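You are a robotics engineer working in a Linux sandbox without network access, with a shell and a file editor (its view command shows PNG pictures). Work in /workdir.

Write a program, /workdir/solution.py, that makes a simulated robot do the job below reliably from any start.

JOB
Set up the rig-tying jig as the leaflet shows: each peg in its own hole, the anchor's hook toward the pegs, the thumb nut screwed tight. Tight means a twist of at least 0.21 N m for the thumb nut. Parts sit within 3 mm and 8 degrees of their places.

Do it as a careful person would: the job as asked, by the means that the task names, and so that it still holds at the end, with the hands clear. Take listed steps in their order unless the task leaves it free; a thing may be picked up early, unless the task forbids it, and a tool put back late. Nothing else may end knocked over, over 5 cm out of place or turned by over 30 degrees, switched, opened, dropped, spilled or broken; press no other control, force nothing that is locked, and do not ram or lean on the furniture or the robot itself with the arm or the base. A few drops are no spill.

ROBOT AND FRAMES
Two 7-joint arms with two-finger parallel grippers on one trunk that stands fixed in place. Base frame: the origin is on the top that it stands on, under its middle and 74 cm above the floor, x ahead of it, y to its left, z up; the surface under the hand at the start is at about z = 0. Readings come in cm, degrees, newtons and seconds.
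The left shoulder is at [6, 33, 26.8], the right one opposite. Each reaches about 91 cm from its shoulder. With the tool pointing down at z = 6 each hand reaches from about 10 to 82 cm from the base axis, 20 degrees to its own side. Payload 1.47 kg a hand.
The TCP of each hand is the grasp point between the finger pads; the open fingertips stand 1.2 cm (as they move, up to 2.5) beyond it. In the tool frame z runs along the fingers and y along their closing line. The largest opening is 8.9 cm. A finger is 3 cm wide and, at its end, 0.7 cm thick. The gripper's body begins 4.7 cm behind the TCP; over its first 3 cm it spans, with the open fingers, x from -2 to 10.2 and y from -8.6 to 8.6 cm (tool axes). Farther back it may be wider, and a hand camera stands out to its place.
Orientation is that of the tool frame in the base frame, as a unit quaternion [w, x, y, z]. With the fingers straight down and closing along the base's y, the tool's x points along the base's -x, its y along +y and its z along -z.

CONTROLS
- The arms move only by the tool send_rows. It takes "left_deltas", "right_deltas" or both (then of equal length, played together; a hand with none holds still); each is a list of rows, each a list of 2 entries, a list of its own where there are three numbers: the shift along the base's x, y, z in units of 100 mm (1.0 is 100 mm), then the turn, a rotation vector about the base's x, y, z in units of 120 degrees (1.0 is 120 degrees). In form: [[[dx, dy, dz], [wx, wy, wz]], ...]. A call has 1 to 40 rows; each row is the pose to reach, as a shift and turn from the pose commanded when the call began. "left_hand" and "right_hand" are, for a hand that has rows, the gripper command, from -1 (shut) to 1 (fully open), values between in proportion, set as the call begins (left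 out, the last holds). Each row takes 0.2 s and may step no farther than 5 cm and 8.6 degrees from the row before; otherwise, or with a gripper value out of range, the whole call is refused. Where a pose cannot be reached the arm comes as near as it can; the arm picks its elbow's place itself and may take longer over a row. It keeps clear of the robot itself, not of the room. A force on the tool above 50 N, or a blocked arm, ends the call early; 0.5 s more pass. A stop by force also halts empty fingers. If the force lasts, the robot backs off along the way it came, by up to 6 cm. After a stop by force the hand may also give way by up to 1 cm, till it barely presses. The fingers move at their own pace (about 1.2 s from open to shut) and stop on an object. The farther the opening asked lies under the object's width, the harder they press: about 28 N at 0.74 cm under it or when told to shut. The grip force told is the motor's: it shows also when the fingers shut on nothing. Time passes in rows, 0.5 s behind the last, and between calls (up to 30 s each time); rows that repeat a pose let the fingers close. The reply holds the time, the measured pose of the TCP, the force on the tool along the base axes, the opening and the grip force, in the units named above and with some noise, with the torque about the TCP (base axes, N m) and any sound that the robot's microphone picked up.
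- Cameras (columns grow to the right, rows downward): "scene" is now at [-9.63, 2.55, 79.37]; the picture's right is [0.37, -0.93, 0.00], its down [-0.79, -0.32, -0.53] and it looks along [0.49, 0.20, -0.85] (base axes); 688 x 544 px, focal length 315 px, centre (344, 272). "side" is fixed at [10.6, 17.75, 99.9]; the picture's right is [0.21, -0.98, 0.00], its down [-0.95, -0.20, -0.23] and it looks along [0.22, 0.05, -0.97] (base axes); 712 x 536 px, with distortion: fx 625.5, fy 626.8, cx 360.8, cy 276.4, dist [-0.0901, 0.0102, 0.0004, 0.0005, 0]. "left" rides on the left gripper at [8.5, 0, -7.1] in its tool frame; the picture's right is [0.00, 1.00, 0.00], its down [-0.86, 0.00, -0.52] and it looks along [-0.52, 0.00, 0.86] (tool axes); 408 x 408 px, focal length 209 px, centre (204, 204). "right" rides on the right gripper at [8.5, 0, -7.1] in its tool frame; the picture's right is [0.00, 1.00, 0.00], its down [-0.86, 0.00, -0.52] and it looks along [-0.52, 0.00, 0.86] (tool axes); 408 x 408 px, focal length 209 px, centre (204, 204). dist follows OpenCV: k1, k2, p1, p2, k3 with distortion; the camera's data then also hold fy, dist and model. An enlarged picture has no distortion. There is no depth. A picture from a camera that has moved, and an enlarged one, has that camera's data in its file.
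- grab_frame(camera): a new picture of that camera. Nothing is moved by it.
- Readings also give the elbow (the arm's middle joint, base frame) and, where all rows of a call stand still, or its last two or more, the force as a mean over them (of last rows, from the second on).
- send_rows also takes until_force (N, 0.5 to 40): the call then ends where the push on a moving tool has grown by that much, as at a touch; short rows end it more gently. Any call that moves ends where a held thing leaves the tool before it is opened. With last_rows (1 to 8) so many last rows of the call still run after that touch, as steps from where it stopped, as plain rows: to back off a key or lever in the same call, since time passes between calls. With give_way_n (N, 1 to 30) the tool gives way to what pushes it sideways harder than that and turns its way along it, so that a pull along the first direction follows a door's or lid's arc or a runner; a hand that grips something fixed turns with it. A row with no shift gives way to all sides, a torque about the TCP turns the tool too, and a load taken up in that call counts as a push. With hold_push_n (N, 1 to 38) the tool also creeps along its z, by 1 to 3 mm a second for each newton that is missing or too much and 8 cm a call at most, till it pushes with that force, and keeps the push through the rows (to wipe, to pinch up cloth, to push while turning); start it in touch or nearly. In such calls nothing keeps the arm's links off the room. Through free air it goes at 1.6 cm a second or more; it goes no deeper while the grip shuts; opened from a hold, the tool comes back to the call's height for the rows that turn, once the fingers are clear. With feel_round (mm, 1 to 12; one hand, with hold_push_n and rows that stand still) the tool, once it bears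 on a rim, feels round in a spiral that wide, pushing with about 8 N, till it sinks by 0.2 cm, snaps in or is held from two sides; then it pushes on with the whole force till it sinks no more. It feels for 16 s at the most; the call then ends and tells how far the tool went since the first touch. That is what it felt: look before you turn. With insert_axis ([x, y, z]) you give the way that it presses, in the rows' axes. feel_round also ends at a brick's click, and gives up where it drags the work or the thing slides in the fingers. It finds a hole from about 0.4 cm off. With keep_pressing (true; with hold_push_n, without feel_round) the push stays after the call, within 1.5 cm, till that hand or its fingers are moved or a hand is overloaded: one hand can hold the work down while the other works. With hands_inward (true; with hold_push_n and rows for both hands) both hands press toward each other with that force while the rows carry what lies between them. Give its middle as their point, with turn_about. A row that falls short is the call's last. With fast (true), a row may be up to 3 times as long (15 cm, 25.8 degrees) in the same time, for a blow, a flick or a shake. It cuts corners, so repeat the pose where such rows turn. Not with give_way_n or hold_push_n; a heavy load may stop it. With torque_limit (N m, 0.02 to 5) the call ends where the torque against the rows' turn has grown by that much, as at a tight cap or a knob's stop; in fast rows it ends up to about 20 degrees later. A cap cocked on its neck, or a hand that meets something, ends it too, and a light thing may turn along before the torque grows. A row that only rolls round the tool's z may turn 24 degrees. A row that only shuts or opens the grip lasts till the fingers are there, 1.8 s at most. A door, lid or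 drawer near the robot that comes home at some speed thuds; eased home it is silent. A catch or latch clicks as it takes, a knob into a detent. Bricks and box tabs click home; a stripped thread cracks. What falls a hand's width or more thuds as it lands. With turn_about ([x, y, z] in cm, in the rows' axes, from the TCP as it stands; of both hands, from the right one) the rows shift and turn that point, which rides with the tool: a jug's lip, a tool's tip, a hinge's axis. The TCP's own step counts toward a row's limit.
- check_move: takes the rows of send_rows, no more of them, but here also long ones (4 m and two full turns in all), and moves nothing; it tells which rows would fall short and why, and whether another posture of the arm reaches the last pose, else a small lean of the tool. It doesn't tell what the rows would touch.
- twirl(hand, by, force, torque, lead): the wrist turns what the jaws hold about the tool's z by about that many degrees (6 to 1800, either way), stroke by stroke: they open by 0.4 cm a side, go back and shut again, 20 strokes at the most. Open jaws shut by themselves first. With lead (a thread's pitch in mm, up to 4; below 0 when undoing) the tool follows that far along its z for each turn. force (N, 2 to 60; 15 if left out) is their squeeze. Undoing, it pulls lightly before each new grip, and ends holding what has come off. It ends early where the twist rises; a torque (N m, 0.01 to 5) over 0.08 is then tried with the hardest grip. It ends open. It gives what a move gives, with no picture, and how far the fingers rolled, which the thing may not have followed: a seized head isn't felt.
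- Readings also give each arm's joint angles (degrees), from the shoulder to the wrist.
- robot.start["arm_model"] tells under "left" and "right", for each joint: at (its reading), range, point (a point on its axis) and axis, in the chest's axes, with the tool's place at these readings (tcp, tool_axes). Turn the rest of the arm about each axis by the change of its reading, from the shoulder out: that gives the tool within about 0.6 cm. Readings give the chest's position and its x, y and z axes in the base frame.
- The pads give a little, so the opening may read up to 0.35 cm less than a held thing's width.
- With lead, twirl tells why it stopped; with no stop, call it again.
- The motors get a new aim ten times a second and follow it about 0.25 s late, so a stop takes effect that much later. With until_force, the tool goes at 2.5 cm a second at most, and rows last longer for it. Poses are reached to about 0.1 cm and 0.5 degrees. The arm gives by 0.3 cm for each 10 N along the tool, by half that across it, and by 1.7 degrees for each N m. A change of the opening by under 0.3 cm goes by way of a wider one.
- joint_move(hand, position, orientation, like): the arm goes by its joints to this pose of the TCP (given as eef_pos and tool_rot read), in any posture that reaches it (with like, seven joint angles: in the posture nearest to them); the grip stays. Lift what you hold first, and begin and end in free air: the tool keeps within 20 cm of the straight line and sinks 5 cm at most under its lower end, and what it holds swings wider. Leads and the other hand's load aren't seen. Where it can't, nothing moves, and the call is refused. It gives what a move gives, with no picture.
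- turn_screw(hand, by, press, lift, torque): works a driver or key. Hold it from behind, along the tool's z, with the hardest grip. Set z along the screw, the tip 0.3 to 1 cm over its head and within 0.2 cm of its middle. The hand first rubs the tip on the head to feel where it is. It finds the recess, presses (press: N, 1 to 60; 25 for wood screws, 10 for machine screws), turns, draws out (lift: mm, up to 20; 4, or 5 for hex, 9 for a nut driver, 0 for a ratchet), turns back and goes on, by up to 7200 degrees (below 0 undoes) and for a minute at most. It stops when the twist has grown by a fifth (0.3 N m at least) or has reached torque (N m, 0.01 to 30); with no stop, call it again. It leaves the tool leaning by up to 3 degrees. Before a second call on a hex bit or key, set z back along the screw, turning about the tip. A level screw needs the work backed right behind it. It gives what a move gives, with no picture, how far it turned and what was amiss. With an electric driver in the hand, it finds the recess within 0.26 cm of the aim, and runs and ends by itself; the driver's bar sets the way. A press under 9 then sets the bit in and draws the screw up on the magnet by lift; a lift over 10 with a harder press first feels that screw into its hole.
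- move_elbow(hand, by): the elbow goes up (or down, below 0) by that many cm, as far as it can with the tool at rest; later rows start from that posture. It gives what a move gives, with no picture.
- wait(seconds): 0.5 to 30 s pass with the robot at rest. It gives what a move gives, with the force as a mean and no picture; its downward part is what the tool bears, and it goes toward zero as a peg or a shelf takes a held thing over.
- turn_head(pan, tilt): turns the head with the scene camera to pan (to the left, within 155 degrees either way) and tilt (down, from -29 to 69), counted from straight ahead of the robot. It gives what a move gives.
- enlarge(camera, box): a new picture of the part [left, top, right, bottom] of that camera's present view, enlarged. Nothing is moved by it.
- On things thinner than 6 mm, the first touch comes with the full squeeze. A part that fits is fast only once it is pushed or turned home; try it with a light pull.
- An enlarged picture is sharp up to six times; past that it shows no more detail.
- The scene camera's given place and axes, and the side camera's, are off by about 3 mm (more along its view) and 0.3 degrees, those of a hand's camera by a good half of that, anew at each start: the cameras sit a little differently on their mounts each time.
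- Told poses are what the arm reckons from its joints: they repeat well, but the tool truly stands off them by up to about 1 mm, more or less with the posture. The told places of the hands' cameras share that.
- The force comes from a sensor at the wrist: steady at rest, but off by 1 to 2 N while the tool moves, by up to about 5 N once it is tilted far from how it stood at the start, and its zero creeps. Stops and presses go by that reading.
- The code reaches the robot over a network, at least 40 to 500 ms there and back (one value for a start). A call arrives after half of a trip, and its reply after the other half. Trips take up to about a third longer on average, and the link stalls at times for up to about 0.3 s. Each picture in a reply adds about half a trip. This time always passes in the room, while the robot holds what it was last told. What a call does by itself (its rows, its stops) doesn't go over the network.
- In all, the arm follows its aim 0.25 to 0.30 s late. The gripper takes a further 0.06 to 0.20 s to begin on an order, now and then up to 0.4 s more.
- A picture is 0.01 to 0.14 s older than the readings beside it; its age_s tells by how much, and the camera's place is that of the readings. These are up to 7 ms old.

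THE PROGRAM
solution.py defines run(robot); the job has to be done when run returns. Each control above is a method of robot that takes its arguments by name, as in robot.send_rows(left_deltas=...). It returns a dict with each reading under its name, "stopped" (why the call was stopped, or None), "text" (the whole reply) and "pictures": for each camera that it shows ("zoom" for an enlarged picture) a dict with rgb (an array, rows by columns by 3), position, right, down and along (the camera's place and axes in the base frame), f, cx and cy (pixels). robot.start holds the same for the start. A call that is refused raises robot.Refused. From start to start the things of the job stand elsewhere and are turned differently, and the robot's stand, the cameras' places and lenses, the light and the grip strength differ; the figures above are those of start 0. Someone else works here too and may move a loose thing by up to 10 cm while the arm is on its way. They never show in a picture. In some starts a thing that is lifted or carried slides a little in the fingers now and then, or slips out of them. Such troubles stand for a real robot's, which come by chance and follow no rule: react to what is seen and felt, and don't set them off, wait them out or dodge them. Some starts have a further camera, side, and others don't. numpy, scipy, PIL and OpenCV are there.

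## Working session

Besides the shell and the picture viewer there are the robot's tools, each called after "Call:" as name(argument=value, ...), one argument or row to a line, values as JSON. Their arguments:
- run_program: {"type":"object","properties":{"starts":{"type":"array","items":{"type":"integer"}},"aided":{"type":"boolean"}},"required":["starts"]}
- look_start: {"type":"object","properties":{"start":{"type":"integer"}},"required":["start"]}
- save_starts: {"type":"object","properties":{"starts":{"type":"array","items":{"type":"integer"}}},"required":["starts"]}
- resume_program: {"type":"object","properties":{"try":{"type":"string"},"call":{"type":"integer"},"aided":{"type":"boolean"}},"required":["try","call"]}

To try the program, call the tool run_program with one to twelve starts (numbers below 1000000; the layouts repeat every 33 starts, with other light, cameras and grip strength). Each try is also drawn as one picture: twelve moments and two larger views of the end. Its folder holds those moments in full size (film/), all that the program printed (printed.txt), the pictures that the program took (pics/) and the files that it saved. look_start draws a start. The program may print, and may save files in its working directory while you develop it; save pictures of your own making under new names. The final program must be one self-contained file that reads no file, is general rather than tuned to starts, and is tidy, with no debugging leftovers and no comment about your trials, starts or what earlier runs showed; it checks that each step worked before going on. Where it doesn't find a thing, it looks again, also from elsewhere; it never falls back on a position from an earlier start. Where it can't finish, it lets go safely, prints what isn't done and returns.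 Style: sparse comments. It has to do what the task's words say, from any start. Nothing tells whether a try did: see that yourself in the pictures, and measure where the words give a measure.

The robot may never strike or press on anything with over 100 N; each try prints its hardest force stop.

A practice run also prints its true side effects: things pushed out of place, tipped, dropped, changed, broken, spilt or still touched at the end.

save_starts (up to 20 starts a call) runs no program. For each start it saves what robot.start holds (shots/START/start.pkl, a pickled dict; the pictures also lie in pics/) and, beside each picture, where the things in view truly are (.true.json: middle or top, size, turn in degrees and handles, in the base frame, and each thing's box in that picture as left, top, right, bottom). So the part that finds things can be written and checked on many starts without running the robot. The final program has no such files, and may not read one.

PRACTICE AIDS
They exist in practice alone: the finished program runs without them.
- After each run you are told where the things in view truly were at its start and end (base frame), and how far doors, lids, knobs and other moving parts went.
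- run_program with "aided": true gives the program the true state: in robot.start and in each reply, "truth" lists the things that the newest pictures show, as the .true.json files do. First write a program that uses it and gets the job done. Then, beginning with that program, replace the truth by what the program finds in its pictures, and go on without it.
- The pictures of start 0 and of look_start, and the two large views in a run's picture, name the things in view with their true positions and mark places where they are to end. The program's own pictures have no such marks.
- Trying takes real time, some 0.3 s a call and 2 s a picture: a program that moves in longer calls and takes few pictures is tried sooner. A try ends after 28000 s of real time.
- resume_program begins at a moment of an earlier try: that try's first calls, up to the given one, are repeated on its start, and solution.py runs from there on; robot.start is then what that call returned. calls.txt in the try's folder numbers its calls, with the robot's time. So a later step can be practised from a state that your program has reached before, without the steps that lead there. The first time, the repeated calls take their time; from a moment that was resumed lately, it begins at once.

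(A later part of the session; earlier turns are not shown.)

```bash
cd /workdir && cat src/g_eyes.py
```

```text
# ---------------------------------------------------------------- looking

SURE = 6.5


def blocked(points, eye, group, margin):
    """Which points have one of the balls between them and the eye."""
    way = (eye - points)[:, None]
    offset = group[:, :3] - points[:, None]
    share = np.clip(np.sum(offset * way, -1) / np.sum(way * way, -1), 0, 1)
    miss = np.linalg.norm(offset - share[..., None] * way, axis=-1) - group[:, 3]
    return ((miss < margin) & (np.linalg.norm(group[:, :3] - eye, axis=1) > 14)).any(1)


class Eyes:
    """Takes pictures and keeps the bench up to date with them."""

    def __init__(self, rig, bench):
        self.rig, self.bench = rig, bench
        self.full = {camera: View.of(rig.now["pictures"][camera]) for camera in ("scene", *HANDS)}
        self.lens = {hand: inverse(rig.pose(hand)) @ self.full[hand].pose for hand in HANDS}
        self.calibrations = {camera: UNCALIBRATED for camera in self.full}
        self.phantoms = []

    def camera(self, hand, tool):
        view = copy.copy(self.full[hand])
        view.pose = tool @ self.lens[hand]
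        return view

    def zoom(self, camera, corner, size):
        corner = np.clip(corner, 0, self.full[camera].size - size)
        reply = self.rig.call("enlarge", camera=camera, box=[int(edge) for edge in (*corner, *(corner + size))])
        return View.of(reply["pictures"]["zoom"], self.calibrations[camera])

    def look(self, hand, point, reach):
        """An enlarged picture from the hand of what lies within reach of a point."""
        view = self.camera(hand, self.rig.pose(hand))
        half = int(np.clip(1.1 * reach * view.scale(point), view.size.min() / 12, view.size.min() / 2))
        return self.zoom(hand, view.pixels(point).astype(int) - half, 2 * half)

    def mosaic(self, points, times=5):
        """Enlarged pictures from the head of the region round these points, joined into one."""
        full, calibration = self.full["scene"], self.calibrations["scene"]
        pixels = full.pixels(points)
        low, high = np.maximum(pixels.min(0), 0).astype(int), np.minimum(pixels.max(0), full.size).astype(int)
        if (high - low).min() < 10:
            raise Trouble("that place is out of the picture")
        size, tile = tuple((high - low) * times), full.size // times
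        whole = View(np.zeros((*size[::-1], 3), np.uint8), full.pose @ calibration.mount, full.focal * times,
                     (full.centre + 0.5 - low) * times - 0.5, calibration)
        whole.valid[:] = 0
        hull = cv2.convexHull(pixels.astype(np.float32))
        for corner in itertools.product(*map(range, low, high, tile - 2)):
            if cv2.intersectConvexConvex(hull, np.float32(corner + tile * [[0, 0], [1, 0], [1, 1], [0, 1]]))[0] > 60:
                piece = self.zoom("scene", np.array(corner) - 1, tile)
                warp = whole.lens @ inverse(piece.lens)
                there = cv2.warpPerspective(piece.valid, warp, size, flags=cv2.INTER_NEAREST) > 0
                whole.rgb[there] = cv2.warpPerspective(piece.rgb, warp, size, borderMode=cv2.BORDER_REPLICATE)[there]
                whole.valid[there] = 1
        return whole

    def region(self, xs, ys, zs):
        return carry(self.bench.jig, list(itertools.product(xs, ys, zs)))

    def fingers(self, hand):
        opening = self.rig.opening(hand)
        solids = [box((3.3, 1.5, 6), (0, side * (opening / 2 + 0.78), finger_tip(opening) - 2.97)) for side in (1, -1)]
        return moved(solids + [box((5.8, 12, 4), (0, 0, -6.6))], self.rig.pose(hand))

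    def find_jig(self):
        for pan, tilt in ((0, 60), (35, 55), (-35, 55), (0, 45)):
            self.rig.call("turn_head", pan=pan, tilt=tilt)
            self.rig.call("wait", seconds=0.5)
            self.full["scene"] = View.of(self.rig.call("grab_frame", camera="scene")["pictures"]["scene"])
            try:
                self.bench.jig = glimpse_jig(self.full["scene"])
                view = self.mosaic(self.region((-21, 21), (-9, 9), (2, 5)), 3)
                seen = [fit_jig(view, self.bench.jig @ turn(Z, yaw), 2.5, np.arange(-4, 4.1, 0.5)) for yaw in (0, 180)]
            except Trouble:
                continue
            pose, share = max(seen, key=lambda fitted: fitted[1])
            if share > 0.55:
                self.bench.jig = frame(pose[:3, 3] * [1, 1, 0], Z, pose[:3, 0])
                return view
        raise Trouble("the jig was not found")

    def calibrate_hand(self, hand):
        """Looks at the jig from three sides, turning only the wrist."""
        rig, ways = self.rig, []
        for x, yaw in itertools.product((-6, 0, 6), range(0, 360, 15)):
            tool = self.bench.jig @ shift(x, 0, 14) @ turn(Z, yaw) @ DOWN
            way = rig.roomy_posture(hand, tool, EASY * [1, 1, 1, 1, 1, 1, 0] - [0, 0, 0, 0, 0, 0, 120])
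            if way and way.joints[6] < -100:
                ways.append((way.cost + abs(x) / 30, tool, way.joints))
        if not ways:
            raise Trouble(f"the {hand} hand does not reach over the jig")
        _, tool, joints = min(ways, key=lambda way: way[0])
        sense = np.sign(rig.arms[hand].axis[6] @ rig.arms[hand].tool[:3, 2])
        views, covers = [], []
        for roll in (0, 120, 240):
            if not rig.go(hand, tool @ turn(Z, sense * roll), joints + [0, 0, 0, 0, 0, 0, roll]):
                raise Trouble(f"the {hand} hand does not get over the jig")
            rig.set_opening(hand, FULL_OPENING)
            views.append(self.look(hand, tool[:3, 3] - 11 * Z, 9))
            covers.append(self.fingers(hand))
        self.calibrations[hand] = calibrate(views, covers, self.bench.jig, [0.2] * 6, [1, 1, 0.02, 0.1, 0.1, 2])
        mean = np.mean([known.jig for known in self.calibrations.values() if known is not UNCALIBRATED], 0)
        self.bench.jig = frame(mean[:3, 3], Z, mean[:3, 0])

    def jig_for(self, hand):
        """The jig's pose as this arm reckons it."""
        return self.bench.jig if self.calibrations[hand] is UNCALIBRATED else self.calibrations[hand].jig

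    def calibrate_head(self, view):
        self.calibrations["scene"] = calibrate([view], [()], self.bench.jig, [0.35] * 6, [0.02] * 3 + [0.05] * 3)

    def viewpoint(self, point, distance_to, cells, leans, yaws):
        """The hand and pose from which most of the cells round a point are seen."""
        rig, options = self.rig, []
        for hand, yaw, lean in itertools.product(HANDS, yaws, leans):
            tool = turn(Z, yaw) @ DOWN @ turn(Y, lean)
            lens = tool @ self.lens[hand]
            tool[:3, 3] = point - distance_to * unit(lens[:3, :3] @ [0, -0.28, 1]) - lens[:3, 3]
            tool = rig.hover(hand, tool)
            way = rig.roomy_posture(hand, tool, EASY if rig.is_parked(hand) else rig.joints(hand))
            if way and tool[0, 3] > 8 and solid_gap(carry_balls(tool, HAND_BALLS), self.bench.room()) > 1.5:
                view = self.camera(hand, tool)
                body = np.vstack([MAST, rig.parked[other_hand(hand)], *rig.arms[hand].body(way.joints)[:7]])
                seen = (np.abs(view.pixels(cells) / view.size - [0.5, 0.35]) < 0.24).all(1)
                seen &= ~blocked(cells, view.eye, body, 1.0)
                merit = np.log(seen.sum() + 0.1) - 0.15 * way.cost - 0.3 * rig.is_parked(hand)
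                options.append(SimpleNamespace(merit=merit, hand=hand, tool=tool, joints=way.joints, seen=seen))
        return max(options, key=lambda option: option.merit, default=None)

    def visit(self, point, distance_to, cells=None, leans=(20, 0, -15), yaws=range(0, 360, 30)):
        """Brings an open hand to where its camera sees a point."""
        for _ in range(4):
            viewpoint = self.viewpoint(point, distance_to, point[None] if cells is None else cells, leans, yaws)
            if viewpoint and self.rig.go(viewpoint.hand, viewpoint.tool, viewpoint.joints):
                self.rig.set_opening(viewpoint.hand, FULL_OPENING)
                return viewpoint
            distance_to, leans = distance_to + 3, (20, 0, -15, -30)
        raise Trouble("no hand gets to where it would see that place")

    def wide_look(self, hand):
        size = self.full[hand].size
        return self.zoom(hand, (size * [0.2, 0.05]).astype(int), (size * 0.6).astype(int))

    def read_leaflet(self):
        plan, facing = {}, [heading(self.bench.jig[:3, 1])]
        for points in (self.region((-2, 25), (22, 30), (0, 12)), self.region((-35, 35), (20, 42), (0, 28))):
            with suppress(Trouble):
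                plan = plan or read_plan(self.mosaic(points))
        for point in self.region((12, 0, -12), [26], [5]):
            with suppress(Trouble):
                plan = plan or read_plan(self.wide_look(self.visit(point, 26, leans=(-25,), yaws=facing).hand))
        if not plan:
            raise Trouble("the leaflet could not be read")
        return plan

    def spot(self, view, cover=()):
        """Adds the loose parts that a view shows to those known, as many of each kind as are needed."""
        bench, body = self.bench, self.rig.body()
        found = list(bench.loose)

        @cache
        def cues(paint):
            pixels = seeds(view, bench, paint)
            return pixels[~blocked(view.on_level(pixels, 2.0), view.eye, body, -0.7)][:14]

        for kind in {seat.kind: None for seat in bench.seats if not seat.filled}:
            pixels = [pixel for paint in kind.faces if paint not in ("green", "white") for pixel in cues(paint)]
            for pixel in pixels + (rings(view, bench, cover) if kind is DISC else []):
                known = [where(part) for part in found if part.kind is kind and part.edges > 0.7 and part.paint > 0.6]
                if all(np.linalg.norm(view.pixels(at) - pixel) > kind.radius * view.scale(at) for at in known):
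                    with suppress(Trouble):
                        found.append(identify(view, bench, kind, pixel, 2.2, cover))
        bench.loose, fixed = [], bench.fitted() + [SimpleNamespace(kind=Shape([SPINDLE]), pose=bench.jig)]
        for part in sorted(filter(plausible, found), key=lambda part: -part.score):
            doubts = sum(kind is part.kind and np.linalg.norm(at - where(part)) < 2 for kind, at in self.phantoms)
            doubts += bench.off_board(where(part)) > 12
            clear = not any(overlap(part, other) for other in bench.loose + ([] if part.seat else fixed))
            if clear and bench.missing(part.kind) > 0 and part.score > SURE + 4 * (doubts - 1):
                bench.loose.append(part)

    def search(self, kinds):
        """Looks from the head, and with a hand where needed, ever more widely till none of these kinds is missing."""
        rig, bench, head = self.rig, self.bench, self.full["scene"]
        rig.park_both()
        cells = self.region(np.arange(-60, 61, 3), np.arange(-36, 40, 3), [1.5])
        cells = cells[bench.within(cells) & (cells[:, 0] > 2)]
        cells = cells[np.linalg.norm(cells[:, None] - rig.body()[:, :3], axis=-1).min(1) > 8]
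        blind = blocked(cells, head.eye, rig.body(), 1.5) | ~head.shows(head.pixels(cells))
        off_board = np.maximum(bench.off_board(cells) - 4, 0)
        likely = np.exp(-off_board / 3)
        bench.loose = [part for part in bench.loose if blocked(where(part)[None], head.eye, rig.body(), 1.5)[0]]
        self.spot(self.mosaic(self.region((-50, 50), (-27, 22), (0, 4))))
        self.explore(kinds, cells, likely * blind * (off_board < 9), SURE)
        for xs, ys in (((44, 64), (-38, 42)), ((-64, -44), (-38, 42)), ((-46, 46), (-38, -24)), ((-46, 46), (20, 42))):
            if any(bench.missing(kind) > 0 for kind in kinds):
                rig.park_both()
                with suppress(Trouble):
                    self.spot(self.mosaic(self.region(xs, ys, (0, 4))))
        self.explore(kinds, cells, np.where(off_board < 14, likely, 0.01 * blind), 0.0)

    def explore(self, kinds, cells, odds, least):
        """Looks at cells with a hand, the likeliest first, till parts of these kinds are found with this score."""
        while odds.any() and any(self.bench.missing(kind, least) > 0 for kind in kinds):
            cells, odds = cells[odds > 0], odds[odds > 0]
            point = cells[(np.exp(-np.sum((cells[:, None] - cells) ** 2, -1) / 120) @ odds).argmax()]
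            odds = odds * (np.linalg.norm(cells - point, axis=1) > 4)
            with suppress(Trouble):
                viewpoint = self.visit(point, 28, cells)
                odds = odds * ~viewpoint.seen
                self.spot(self.wide_look(viewpoint.hand), self.fingers(viewpoint.hand))

    def refresh(self, hand, part):
        """Looks closely at a loose part; where it has gone, looks round for it."""
        kind, before = part.kind, where(part)
        if part.seat:
            seen = self.check_seat(hand, part.seat)
        else:
            view = self.look(hand, before, kind.radius + 2)
            seen = identify(view, self.bench, kind, view.pixels(before), 1.5, self.fingers(hand), [part.pose])
        if plausible(seen) or (seen.edges > 0.6 and np.linalg.norm(where(seen) - before) < 0.4):
            vars(part).update(vars(seen), pose=kind.nearest(seen.pose, part.pose), close=True)
            return
        self.doubt(part)
        self.glance(hand, before)
        raise Trouble(f"the {kind.name} is not where it was")

    def glance(self, hand, point):
        self.spot(self.look(hand, point, 13), self.fingers(hand))

    def doubt(self, part):
        self.bench.forget(part)
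        self.phantoms.append((part.kind, where(part)))

    def jig_here(self, hand, point, cover):
        """The jig's pose near a point as the hand's camera has it; the plate has a little play between its cleats."""
        jig, view = self.jig_for(hand), self.look(hand, point, 8)
        cover = cover + [solid for part in self.bench.fitted() for solid in moved(part.kind.solids, part.pose)]
        belief = staying(jig, carry(inverse(jig), point), np.eye(3), [0.15, 0.15, 0.08, 0.05, 0.05, 0.3])
        poses = [fit(view, JIG, shift(*step) @ jig, belief, cover) for step in 0.25 * np.array([0 * X, X, -X, Y, -Y])]
        merits = [match(view, JIG, pose, 0.1, cover).share - 0.03 * np.linalg.norm(belief(pose)) for pose in poses]
        return poses[np.argmax(merits)] if max(merits) > 0.45 else jig

    def check_seat(self, hand, seat):
        """Sees whether a seat's part sits in it, and if not, how it stands there."""
        kind, cover, pose = seat.kind, self.fingers(hand), self.bench.jig @ seat.pose
        jig = self.jig_here(hand, pose[:3, 3], cover + moved(kind.solids, pose))
        pose, cover, found = jig @ seat.pose, cover + moved([PLATE], jig), []
        near = close_up(self.look(hand, carry(pose, kind.middle), kind.radius + 2.5), kind, carry(pose, kind.middle))
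        yaws = [0] if kind.round else range(0, 360 // len(kind.twins), 90)
        for lift, yaw in itertools.product(np.arange(0, seat.entry - seat.pose[2, 3] + 0.3, 0.45), yaws):
            start = pose @ shift(z=lift) @ turn(Z, yaw)
            upright = staying(start, 0 * Z, np.eye(3), [0.08, 0.08, 0.3, 1, 1, 3])
            found.append(judge(near, kind, fit(near, kind, start, upright, cover), cover))
            found[-1].score -= 0.1 * abs(found[-1].score) * bool(lift or yaw)
        seen = max(found, key=lambda sighting: sighting.score)
        seen.seat = seat
        seen.home = plausible(seen) and seen.pose[2, 3] < pose[2, 3] + 0.3 and likeness(kind, seen.pose, pose) < 7
        return seen

    def review(self, seat, hand=None):
        """Checks a seat, from where a hand is or from nearby; what seems amiss is looked at from other sides."""
        point, yaws = carry(self.bench.jig @ seat.pose, seat.kind.middle), np.arange(0, 360, 30)
        for _ in range(3):
            hand = hand or self.visit(point, 18, leans=(-12,), yaws=yaws).hand
            seen = self.check_seat(hand, seat)
            if seen.home:
                break
            hand, yaws = None, yaws[np.abs(wrap(yaws + 90 - heading(self.rig.pose(hand)[:3, 1]))) > 50]
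        return seen


def overlap(part, other):
    return min(distance(solid, carry(part.pose, part.kind.edge[::3] * 0.7 + part.kind.middle * 0.3)).min()
               for solid in moved(other.kind.solids, other.pose)) < 0
```

```bash
cd /workdir && cat src/e_see.py
```

```text
# ---------------------------------------------------------------- pictures

FAINT = 0.025
# Each paint's hue, the spread of that hue and its least saturation.
PAINTS = {"red": (0, 14, 0.45), "yellow": (51, 11, 0.55), "blue": (222, 22, 0.4), "brass": (47, 16, 0.56),
          "green": (152, 25, 0.35), "mat": (145, 45, 0.17)}
PLATE_WHITE = np.array([1.01, 1.0, 0.955])
# How a camera sits on its mount, the gains that take out its colour cast, and where it sees the jig.
UNCALIBRATED = SimpleNamespace(mount=np.eye(4), gains=np.ones(3), jig=None)


def ramp(values, low, high):
    return np.clip((values - low) / (high - low), 0, 1)


def blur(image, sigma):
    return cv2.GaussianBlur(image, (0, 0), sigma)


def sample(image, pixels):
    pixels = pixels.astype(np.float32)
    return cv2.remap(image, pixels[..., 0], pixels[..., 1], cv2.INTER_LINEAR, borderMode=cv2.BORDER_REPLICATE)


def paint_map(rgb, paint):
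    """How much each pixel looks like this paint, from 0 to 1."""
    hue, rich, bright = cv2.split(cv2.cvtColor(rgb.astype(np.float32) / 255, cv2.COLOR_RGB2HSV))
    if paint == "black":
        return ramp(bright, 0.42, 0.3) * ramp(rich * bright, 0.1, 0.06)
    if paint in ("steel", "white"):
        return ramp(bright, 0.22, 0.32) * ramp(rich, 0.26, 0.17)
    middle, spread, least = PAINTS[paint]
    if paint == "brass":
        least = least - 0.4 * ramp(rgb[..., :2].min(-1) / 255, 0.88, 0.98)  # it pales in glare
    shade = ramp(np.abs(wrap(hue - middle)), spread + 6, spread - 2)
    return shade * ramp(rich, least - 0.05, least + 0.08) * ramp(bright, 0.08, 0.16)


class View:
    """A picture with its camera's pose (x to the right, y down, z ahead)."""

    def __init__(self, rgb, pose, focal, centre, calibration):
        self.rgb, self.pose, self.focal, self.centre = rgb, pose, focal, np.array(centre, float)
        self.calibration, self.valid = calibration, np.ones(rgb.shape[:2], np.uint8)
        self.size = np.array(rgb.shape[1::-1])

    @classmethod
    def of(cls, picture, calibration=UNCALIBRATED):
        pose = frame(picture["position"], picture["along"], picture["right"]) @ calibration.mount
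        return cls(picture["rgb"], pose, picture["f"], (picture["cx"] - 0.5, picture["cy"] - 0.5), calibration)

    def remounted(self, mount):
        view = copy.copy(self)
        view.pose = self.pose @ mount
        return view

    @property
    def eye(self):
        return self.pose[:3, 3]

    @property
    def lens(self):
        return np.array([[self.focal, 0, self.centre[0]], [0, self.focal, self.centre[1]], [0, 0, 1]])

    @cached_property
    def slopes(self):
        """The colours' slopes along the rows and the columns, as shares of the brightness around."""
        image = blur(self.rgb.astype(np.float32), 0.7)
        light = blur(image.max(-1), 5)[..., None] + 25
        return [cv2.Sobel(image, -1, *order) / (8 * light) for order in ((1, 0), (0, 1))]

    def pixels(self, points):
        local = (points - self.eye) @ self.pose[:3, :3]
        return self.centre + self.focal * local[..., :2] / np.maximum(local[..., 2:], 0.01)

    def scale(self, points):
        """Pixels to a cm at these points."""
        return self.focal / np.maximum((points - self.eye) @ self.pose[:3, 2], 0.01)

    def shows(self, pixels):
        at = np.clip(np.round(pixels), 0, self.size - 1).astype(int)
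        return (np.abs(at - pixels) < 1).all(-1) & (self.valid[at[..., 1], at[..., 0]] > 0)

    def rays(self, pixels):
        flat = (pixels - self.centre) / self.focal
        return flat @ self.pose[:3, :2].T + self.pose[:3, 2]

    def on_level(self, pixels, z):
        rays = self.rays(pixels)
        return self.eye + rays * ((z - self.eye[2]) / np.minimum(rays[..., 2], -1e-3))[..., None]

    def around(self, point, reach, scale):
        """The view straight at a point, at so many pixels to a cm."""
        half = int(reach * scale)
        pose = frame(self.eye, point - self.eye, self.pose[:3, 0])
        focal = scale * np.linalg.norm(point - self.eye)
        near = View(np.zeros((2 * half + 1,) * 2), pose, focal, (half, half), self.calibration)
        warp = near.lens @ pose[:3, :3].T @ self.pose[:3, :3] @ inverse(self.lens)
        shrink = self.scale(point) / scale
        low, high = np.clip(self.pixels(point) + np.c_[[-1, 1]] * (2 * half * shrink + 9), 0, self.size).astype(int)
        if (high - low).min() < 2:
            raise Trouble("that place is out of the picture")
        part = np.s_[low[1]:high[1], low[0]:high[0]]
        warp = warp @ [[1, 0, low[0]], [0, 1, low[1]], [0, 0, 1]]
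        rgb = blur(self.rgb[part], 0.4 * shrink) if shrink > 1.3 else self.rgb[part]
        near.rgb = cv2.warpPerspective(rgb, warp, tuple(near.size), borderMode=cv2.BORDER_REPLICATE)
        near.valid = cv2.warpPerspective(self.valid[part], warp, tuple(near.size), flags=cv2.INTER_NEAREST)
        return near

    def standing_out(self, paint, scale):
        """Where a paint shows more than it does in the surroundings; steel can't be told from the white plate."""
        shown = paint_map(np.minimum(self.rgb * np.float32(self.calibration.gains), 255), paint) * self.valid
        small = cv2.resize(shown, None, fx=2 / scale, fy=2 / scale, interpolation=cv2.INTER_AREA)
        around = cv2.resize(blur(small, 6), tuple(self.size)) * (paint != "green")
        return np.where(self.plate(), 0.45 * shown, shown - around) if paint == "steel" else shown - around

    def plate(self):
        """Which pixels lie on the jig's plate."""
        mask = np.zeros(self.size[::-1], np.uint8)
        if self.calibration.jig is not None:
            rim = carry(self.calibration.jig, JIG.edge)
            rim = rim[(rim - self.eye) @ self.pose[:3, 2] > 1]
            if len(rim):
                cv2.fillConvexPoly(mask, cv2.convexHull(self.pixels(rim).astype(np.int32)), 1)
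        return mask > 0

    def edges_near(self, pixels, normals, reach):
        """For each pixel, how far along its normal the likeliest edge lies, and how clear that is."""
        steps = np.arange(-np.ceil(reach) - 0.5, np.ceil(reach) + 1, 0.5)
        along_x, along_y = (sample(slope, pixels[:, None] + steps[:, None] * normals[:, None]) for slope in self.slopes)
        nx, ny = normals.T[..., None, None]
        across = np.linalg.norm(along_x * nx + along_y * ny, axis=-1)
        strength = np.maximum(across - np.linalg.norm(along_x * ny - along_y * nx, axis=-1), 0)[:, 1:-1]
        before, at, after = across[:, :-2], across[:, 1:-1], across[:, 2:]
        clear = (at >= before) * (at > after) * strength ** 2 / (strength ** 2 + FAINT ** 2 / 3)
        offsets = steps[1:-1] + 0.25 * np.clip((after - before) / np.maximum(2 * at - before - after, 1e-9), -1, 1)
        merit = clear * (1 + np.minimum(3 * strength, 0.6)) * np.exp(-(offsets / reach) ** 2)
        best = np.arange(len(pixels)), merit.argmax(1)
        return offsets[best], clear[best]


# ---------------------------------------------------------------- fitting shapes to pictures

def solve(residuals, size):
    """One Gauss-Newton step."""
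    now = residuals(np.zeros(size))
    slopes = np.column_stack([(residuals(1e-5 * step) - now) / 1e-5 for step in np.eye(size)])
    return -np.linalg.lstsq(slopes, now, rcond=None)[0]


def match(view, shape, pose, reach, cover=()):
    """Pairs a shape's visible edge points with the picture's edges within reach (cm)."""
    points, pixels, normals, length = shape.outline(pose, view, cover)
    shown = length > 0.02
    if shown.sum() < 8:
        raise Trouble("too little is in view")
    points, pixels, normals, length = points[shown], pixels[shown], normals[shown], length[shown]
    scale = view.scale(carry(pose, points))
    reach = max(reach * np.median(scale), 1.2)
    offsets, clear = view.edges_near(pixels, normals, reach)
    trust = clear / (1 + (2 * offsets / reach) ** 2) ** 2
    weight = np.sqrt(trust * length / max(length.sum() / 14, 1)) / (0.025 * scale + 0.3)
    on_edge = clear * np.exp(-(offsets / (0.05 * scale + 0.6)) ** 2)
    return SimpleNamespace(points=points, normals=normals, found=pixels + offsets[:, None] * normals, weight=weight,
                           share=on_edge @ length / length.sum(), length=length.sum())


def misses(view, pose, pairs):
    return np.sum((view.pixels(carry(pose, pairs.points)) - pairs.found) * pairs.normals, -1) * pairs.weight


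def fit(view, shape, pose, belief, cover=(), reaches=(0.3, 0.22, 0.15, 0.1, 0.08)):
    """Draws a shape onto the picture's edges; belief(pose) gives further residuals."""
    for reach in reaches:
        pairs, about = match(view, shape, pose, reach, cover), pose[:3, 3]

        def residuals(step):
            trial = nudge(pose, step, about)
            return np.append(misses(view, trial, pairs), belief(trial))

        pose = nudge(pose, solve(residuals, 6), about)
    return pose


def staying(pose, point, axes, spread):
    """The belief that a pose is near this one: spread holds cm along the axes, then degrees about them."""
    def belief(trial):
        return np.append((carry(trial, point) - carry(pose, point)) @ axes, turn_between(pose, trial) @ axes) / spread
    return belief


def slide_over(view, kind, poses, point, reach, cover=()):
    """Slides the part over the picture in each of the poses; gives each one's best score and its middle's pixel."""
    scale = 8
    slack = int(reach * scale)
    spread = np.linalg.norm(np.cross(carry(poses, kind.middle) - point, unit(point - view.eye)), axis=-1).max()
    near = view.around(point, kind.radius * 1.15 + spread + reach + 0.3, scale)
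    gx, gy = near.slopes
    power = np.sum(gx * gx + gy * gy, -1) + FAINT ** 2
    maps = [np.sum(gx * gx - gy * gy, -1) / power * near.valid, np.sum(2 * gx * gy, -1) / power * near.valid]
    _, pixels, normals, length = kind.outline(poses, near, cover)
    terms = [(pixels, length * (normals[..., 0] ** 2 - normals[..., 1] ** 2)), (pixels, length * 2 * normals.prod(-1))]
    for paint in kind.faces:
        maps.append(near.standing_out(paint, scale) - 0.4)
        terms.append(kind.patches(paint, poses, near, cover))
    side, width = 2 * slack + 1, near.size[0] - 2 * slack
    scores = -0.3 * length.sum(-1, keepdims=True)
    for image, (pixels, weights) in zip(maps, terms):
        which, spot = np.nonzero(weights)
        at = np.clip(np.round(pixels[which, spot]).astype(int) - slack, 0, width - 1)
        cells, cell = np.unique(at @ [1, width], return_inverse=True)
        stencils = csr_matrix((weights[which, spot].astype(np.float32), (which, cell)), (len(poses), len(cells)))
        windows = sliding_window_view(image.astype(np.float32), (side, side))[np.divmod(cells, width)]
        scores = scores + stencils @ windows.reshape(len(cells), side ** 2)
    steps = np.column_stack(np.divmod(scores.argmax(1), side)[::-1]) - slack
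    return scores.max(1), view.pixels(near.eye + near.rays(near.pixels(carry(poses, kind.middle)) + steps))


def judge(near, kind, pose, cover=()):
    """How well a part in this pose explains the picture: a score, and the shares of its edges and paint that show."""
    pairs = match(near, kind, pose, 0.1, cover)
    scale = near.scale(carry(pose, kind.middle))
    shown = total = 0.0
    for paint in kind.faces:
        pixels, area = kind.patches(paint, pose, near, cover)
        shown, total = shown + sample(near.standing_out(paint, scale), pixels[None])[0] @ area, total + area.sum()
    return SimpleNamespace(kind=kind, pose=pose, score=(pairs.share - 0.3) * pairs.length + shown - 0.4 * total,
                           edges=pairs.share, paint=shown / max(total, 0.1), close=False, seat=None)


def close_up(view, kind, point):
    return view.around(point, kind.radius + 2.5, min(view.scale(point), 30))


def likeness(kind, a, b):
    """The angle between poses, leaving out the turns that the part doesn't show."""
    if kind.round:
        angle = angle_between(a[..., :3, 2], b[:3, 2])
        return np.minimum(angle, 180 - angle) if kind.reversible else angle
    traces = [np.sum(a[..., :3, :3] * (b @ twin)[:3, :3], (-1, -2)) for twin in kind.twins]
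    return np.degrees(np.arccos(np.clip((np.max(traces, 0) - 1) / 2, -1, 1)))


def best_few(kind, poses, scores, count, spacing):
    chosen, scores = [], scores.copy()
    while len(chosen) < count and scores.max() > -np.inf:
        chosen.append(scores.argmax())
        scores[likeness(kind, poses, poses[chosen[-1]]) < spacing] = -np.inf
    return chosen


def rested(view, kind, turns, pixels, level):
    """The part in these attitudes, lying on a level with its middle seen at these pixels."""
    poses = turns.copy()
    poses[:, :3, 3] = -poses[:, :3, :3] @ kind.middle
    poses[:, :3, 3] += view.on_level(pixels, level - kind.lowest(poses))
    return poses


def lying(kind, pose, level, freedom):
    """The belief that a part lies on a level, tilted from this pose by no more than about freedom."""
    still = staying(pose, kind.middle, np.eye(3), [2, 2, 9, freedom, freedom, 30])
    return lambda trial: np.append(still(trial), (kind.lowest(trial) - level) / 0.03)


def identify(view, bench, kind, pixel, reach, cover, believed=()):
    """The likeliest way for a part of this kind to lie near a pixel; the believed poses are among those tried."""
    ground = view.on_level(pixel, kind.height / 2 + bench.height(view.on_level(pixel, 2.0)))
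    ring = ground + np.vstack([turn(Z, np.arange(0, 360, 30))[:, :3, 0] * r for r in (0, 1.5, kind.radius + 0.7)])
    levels = np.unique(bench.height(ring))
    yaws = turn(Z, np.arange(0, 360, 10))
    turns = np.vstack([yaws[:1 if kind.round and abs(rest[2, 2]) > 0.9 else None] @ rest for rest in kind.rests])
    level = bench.height(ground)
    scores, pixels = slide_over(view, kind, rested(view, kind, turns, pixel, level), ground, reach, cover)
    few = best_few(kind, turns, scores, 4, 25) + [likeness(kind, turns, pose).argmin() for pose in believed]
    trials = [(turns[i], pixels[i], z, 0.4) for i in few for z in levels]
    leans = np.array([turn(axis, angle) for axis in yaws[::3, :3, 0] for angle in (12, 25)])
    leaning = np.vstack([leans @ turns[i] for i in few[:3]])
    poses = rested(view, kind, leaning, np.repeat(pixels[few[:3]], len(leans), 0), levels[0])
    scores, pixels = slide_over(view, kind, poses, carry(poses[0], kind.middle), 0.6, cover)
    trials += [(leaning[i], pixels[i], z, 8.0) for i in best_few(kind, leaning, scores, 2, 25) for z in levels[:2]]
    near, found = close_up(view, kind, carry(poses[0], kind.middle)), []
    supports = bench.supports() + moved([LEAFLET], bench.jig)
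    for attitude, pixel, level, freedom in trials:
        pose = rested(view, kind, attitude[None], pixel, level)[0]
        if bench.height(carry(pose, kind.middle)) > level + 0.1 and freedom < 1:
            continue
        try:
            pose = fit(near, kind, pose, lying(kind, pose, level, freedom), cover)
            if freedom > 1 and kind.lean(pose) < 7:
                continue
            found.append(judge(near, kind, pose, cover))
        except Trouble:
            continue
        rim, middle = carry(pose, kind.edge), carry(pose, kind.middle)
        buried = -min(distance(solid, rim).min() for solid in supports)
        afloat = level - bench.height(middle + np.vstack([np.eye(3), -np.eye(3)]) * 0.25).max()
        doubt = max(buried - 0.2, 0) + (afloat > 0.1) * 0.3 + (freedom > 1) * (0.08 if len(levels) > 1 else 0.25)
        found[-1].score -= doubt * abs(found[-1].score)
    if not found:
        raise Trouble("too little is in view")
    return max(found, key=lambda sighting: sighting.score)


def plausible(sighting):
    paint, score = (0.1, 2.5) if sighting.seat else (0.2 if sighting.score > 9 else 0.35, 3)
    return sighting.edges > 0.5 and sighting.paint > paint and sighting.score > score


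def in_hand(view, kind, tool, grip, cover, lifted):
    """How a part sits in the fingers: at its former height until it is lifted, then perhaps slid down or swung."""
    pose, middle = tool @ grip, carry(tool @ grip, kind.middle)
    near, pads, closing = close_up(view, kind, middle), carry(tool, 1.8 * Z), tool[:3, 1]
    depth = unit(middle - view.eye) if lifted else Z
    axes = frame(0 * Z, depth, np.cross(closing, depth))[:3, :3]
    sinking = -axes[2, 0]

    def fitted(believed, spread, step=0.0):
        belief = staying(believed, carry(inverse(believed), pads), axes, spread)
        seen = judge(near, kind, fit(near, kind, shift(*axes[:, 0] * step) @ believed, belief, cover), cover)
        seen.merit = seen.edges - 0.015 * np.linalg.norm(belief(seen.pose)) ** 2 - apart(believed, pose)[1] / 500
        # One picture hardly shows depth: a shift across the view is put down to sliding downward.
        shown = (carry(seen.pose @ inverse(believed), pads) - pads) @ axes[:, 0]
        seen.pose = shift(*-depth * depth[2] * shown * sinking / (sinking ** 2 + 0.05)) @ seen.pose
        return seen

    if lifted:
        found = [fitted(pose, [0.5, 0.05, 0.05, 0.4, 0.5, 0.4], sinking * step) for step in (0, 0.4, 0.8, 1.2, -0.4)]
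    else:
        found = [fitted(pose, [0.3, 0.2, 0.02, 1.5, 0.7, 1.5], step) for step in (0, 0.3, -0.3)]
    seen = max(found, key=lambda sighting: sighting.merit)
    if seen.edges > 0.55:
        return seen
    slides = np.outer(np.arange(0, 2.9 if lifted else 0.1, 0.35), closing * closing[2] - Z)
    poses = np.vstack([shift(*slide) @ turn(closing, np.arange(-60, 61, 6), pads) @ pose for slide in slides])
    scores, _ = slide_over(view, kind, poses, middle, 0.3, cover)
    found = [fitted(poses[i], [0.3, 0.15, 0.1, 3, 6, 3]) for i in best_few(kind, poses, scores, 16, 5)]
    slipped = max(found, key=lambda sighting: sighting.merit)
    return slipped if slipped.merit > seen.merit + 0.07 and slipped.score > max(seen.score, 3) else seen


def glimpse_jig(view):
    """The jig's rough pose: a white plate on a green board, in the picture laid flat."""
    cell, low = 0.5, np.array([-10.0, -75])
    grid = np.stack(np.meshgrid(np.arange(180), np.arange(300)), -1) * cell + low
    pixels = view.pixels(np.dstack([grid, np.full(grid.shape[:2], PLATE_TOP)]))
    rgb = sample(view.rgb, pixels) * view.shows(pixels)[..., None]
    white, green = paint_map(rgb, "white"), paint_map(rgb, "mat")
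    patch = np.stack(np.meshgrid(*[np.arange(-84, 85) * cell] * 2, [0.0]), -1)[:, :, 0]
    best = (-np.inf, None)
    for yaw in range(0, 360, 3):
        local = patch @ turn(Z, yaw)[:3, :3]
        plate, board, rack = (distance(solid, local + Z * solid.pose[2, 3]) < 0 for solid in (PLATE, BOARD, RACK))
        mat = board & ~plate & ~rack
        score = (cv2.filter2D(white - green, -1, plate / plate.sum(), borderType=cv2.BORDER_CONSTANT)
                 + cv2.filter2D(green, -1, mat / mat.sum(), borderType=cv2.BORDER_CONSTANT))
        if score.max() > best[0]:
            best = score.max(), shift(*grid.reshape(-1, 2)[score.argmax()]) @ turn(Z, yaw)
    if best[0] < 1.2:
        raise Trouble("the jig was not found")
    return best[1]


def fit_jig(view, jig, reach, yaws=(0,), cover=(), spread=(3, 3, 0.5, 0.4, 0.4, 5)):
    """The jig's pose as this view has it, and the share of its edges that were found."""
    poses = jig @ turn(Z, np.array(yaws, float))
    scores, pixels = slide_over(view, JIG, poses, carry(jig, JIG.middle), reach, cover)
    best = scores.argmax()
    pose = shift(*(view.on_level(pixels[best], JIG.middle[2]) - carry(jig, JIG.middle))) @ poses[best]
    pose = fit(view, JIG, pose, staying(jig, JIG.middle, np.eye(3), spread), cover)
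    return pose, match(view, JIG, pose, 0.1, cover).share


def calibrate(views, covers, jig, camera_spread, jig_spread):
    """A camera's calibration from views of the jig."""
    mount = np.eye(4)
    seen = [fit_jig(view, jig, 1.5, np.arange(-2, 2.1, 0.5), cover) for view, cover in zip(views, covers)]
    if min(share for _, share in seen) < 0.4:
        raise Trouble("the jig does not show clearly")
    pairs = [match(view, JIG, pose, 0.12, cover) for view, cover, (pose, _) in zip(views, covers, seen)]
    beliefs = staying(mount, 0 * Z, np.eye(3), camera_spread), staying(jig, JIG.middle, np.eye(3), jig_spread)
    for _ in range(3):
        def residuals(step):
            trial_mount, trial_jig = nudge(mount, step[:6], 0 * Z), nudge(jig, step[6:], jig[:3, 3])
            off = [misses(view.remounted(trial_mount), trial_jig, pair) for view, pair in zip(views, pairs)]
            return np.concatenate(off + [beliefs[0](trial_mount), beliefs[1](trial_jig)])

        step = solve(residuals, 12)
        mount, jig = nudge(mount, step[:6], 0 * Z), nudge(jig, step[6:], jig[:3, 3])
        pairs = [match(view.remounted(mount), JIG, jig, 0.12, cover) for view, cover in zip(views, covers)]
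    spots = carry(jig, [(x, y, PLATE_TOP) for x in range(-16, 17) for y in (-5, -4, 4, 5)])
    white = np.vstack([sample(view.rgb, pixels[None])[0, view.shows(pixels)]
                       for view in views for pixels in [view.pixels(spots)]]) + 1.0
    gains = PLATE_WHITE / np.median(white / white[:, 1:2], 0)
    return SimpleNamespace(mount=mount, gains=gains / gains.min(), jig=frame(jig[:3, 3] * [1, 1, 0], Z, jig[:3, 0]))


def quads(grey):
    """The four-sided outlines in a picture, their corners in clockwise order."""
    slope = np.hypot(*np.gradient(np.log(grey + 10)))
    masks = [cv2.morphologyEx(np.uint8(grey < limit), cv2.MORPH_OPEN, np.ones((7, 7))) for limit in range(60, 250, 6)]
    for mask in masks + [np.uint8(slope > limit) for limit in (0.05, 0.035, 0.025, 0.015)]:
        for contour in map(cv2.convexHull, cv2.findContours(mask, cv2.RETR_LIST, cv2.CHAIN_APPROX_SIMPLE)[0]):
            quad = cv2.approxPolyDP(contour, 0.02 * cv2.arcLength(contour, True), True)[:, 0].astype(np.float32)
            if len(quad) == 4 and cv2.contourArea(quad) > 2500:
                yield quad if cv2.contourArea(quad, oriented=True) > 0 else quad[::-1]


def read_drawing(rgb, quad):
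    """The holes and colours of the pegs, if these corners frame the drawing of the jig from above."""
    warp = cv2.getPerspectiveTransform(np.float32([[-1, 1], [1, 1], [1, -1], [-1, -1]] * PLATE.half[:2]), quad)
    spots = np.array([xy for xy in itertools.product(np.arange(-1.3, 1.31, 0.1), repeat=2) if np.hypot(*xy) < 1.3])
    places = HOLES + [(SPINDLE_X, 1.9)]
    colours = sample(rgb, cv2.perspectiveTransform(np.array(places)[:, None] + spots, warp)) + 1.0
    tints = np.float32(colours / np.median(colours[:-1].reshape(-1, 3), 0))
    hue, rich, bright = cv2.split(cv2.cvtColor(tints, cv2.COLOR_RGB2HSV))
    coloured = rich * bright > 0.12
    pegs = []
    for hole, hues, painted, dark in zip(HOLES, hue, coloured, bright < 0.8):
        shares = {colour: np.mean(painted & (np.abs(wrap(hues - PAINTS[colour][0])) < 24)) for colour in PEGS}
        if max(shares.values()) > 0.1:
            pegs.append((hole, max(shares, key=shares.get)))
        elif painted.mean() > 0.04 or not 0.03 < dark.mean() < 0.4:
            return None
    spool = np.mean(coloured[-1] & (np.abs(wrap(hue[-1] - PAINTS["green"][0])) < 30))
    return tuple(pegs) if spool > 0.05 else None


def read_plan(view):
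    """Which colour of peg the leaflet shows in which hole; empty if its drawing isn't in view."""
    rgb = blur(view.rgb.astype(np.float32), 0.9)
    readings = [read_drawing(rgb, np.roll(quad, first, 0)) for quad in quads(rgb.mean(-1)) for first in range(4)]
    votes = Counter(filter(None, readings))
    return dict(max(votes, key=votes.get, default=()))


def seeds(view, bench, paint, scale=6):
    """Pixels where a paint stands out, the clearest first."""
    shrink = min(scale / np.median(view.scale(view.on_level(view.size * [[0.5, 0.5]], 2.0))), 1)
    cue = view.standing_out(paint, scale / shrink) * (~view.plate() if paint == "steel" else 1)
    cue = blur(cv2.resize(cue, None, fx=shrink, fy=shrink, interpolation=cv2.INTER_AREA), 0.45 * scale)
    least = {"brass": 0.07, "black": 0.45}.get(paint, 0.3)
    peaks = (cue == cv2.dilate(cue, np.ones((2 * scale + 1,) * 2))) & (cue > least)
    pixels = (np.argwhere(peaks)[np.argsort(-cue[peaks]), ::-1] + 0.5) / shrink - 0.5
    return pixels[bench.within(view.on_level(pixels, 2.0))]


def rings(view, bench, cover):
    """Pixels on the plate where the disc's outline shows best."""
    points = carry(bench.jig, [(x, y, PLATE_TOP) for x in range(-15, 16, 6) for y in (-3, 3)])
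    found = [slide_over(view, DISC, shift(*point)[None], point, 3.5, cover)
             for point in points[view.shows(view.pixels(points))]]
    return [pixels[0] for scores, pixels in found if scores[0] > 2]
```

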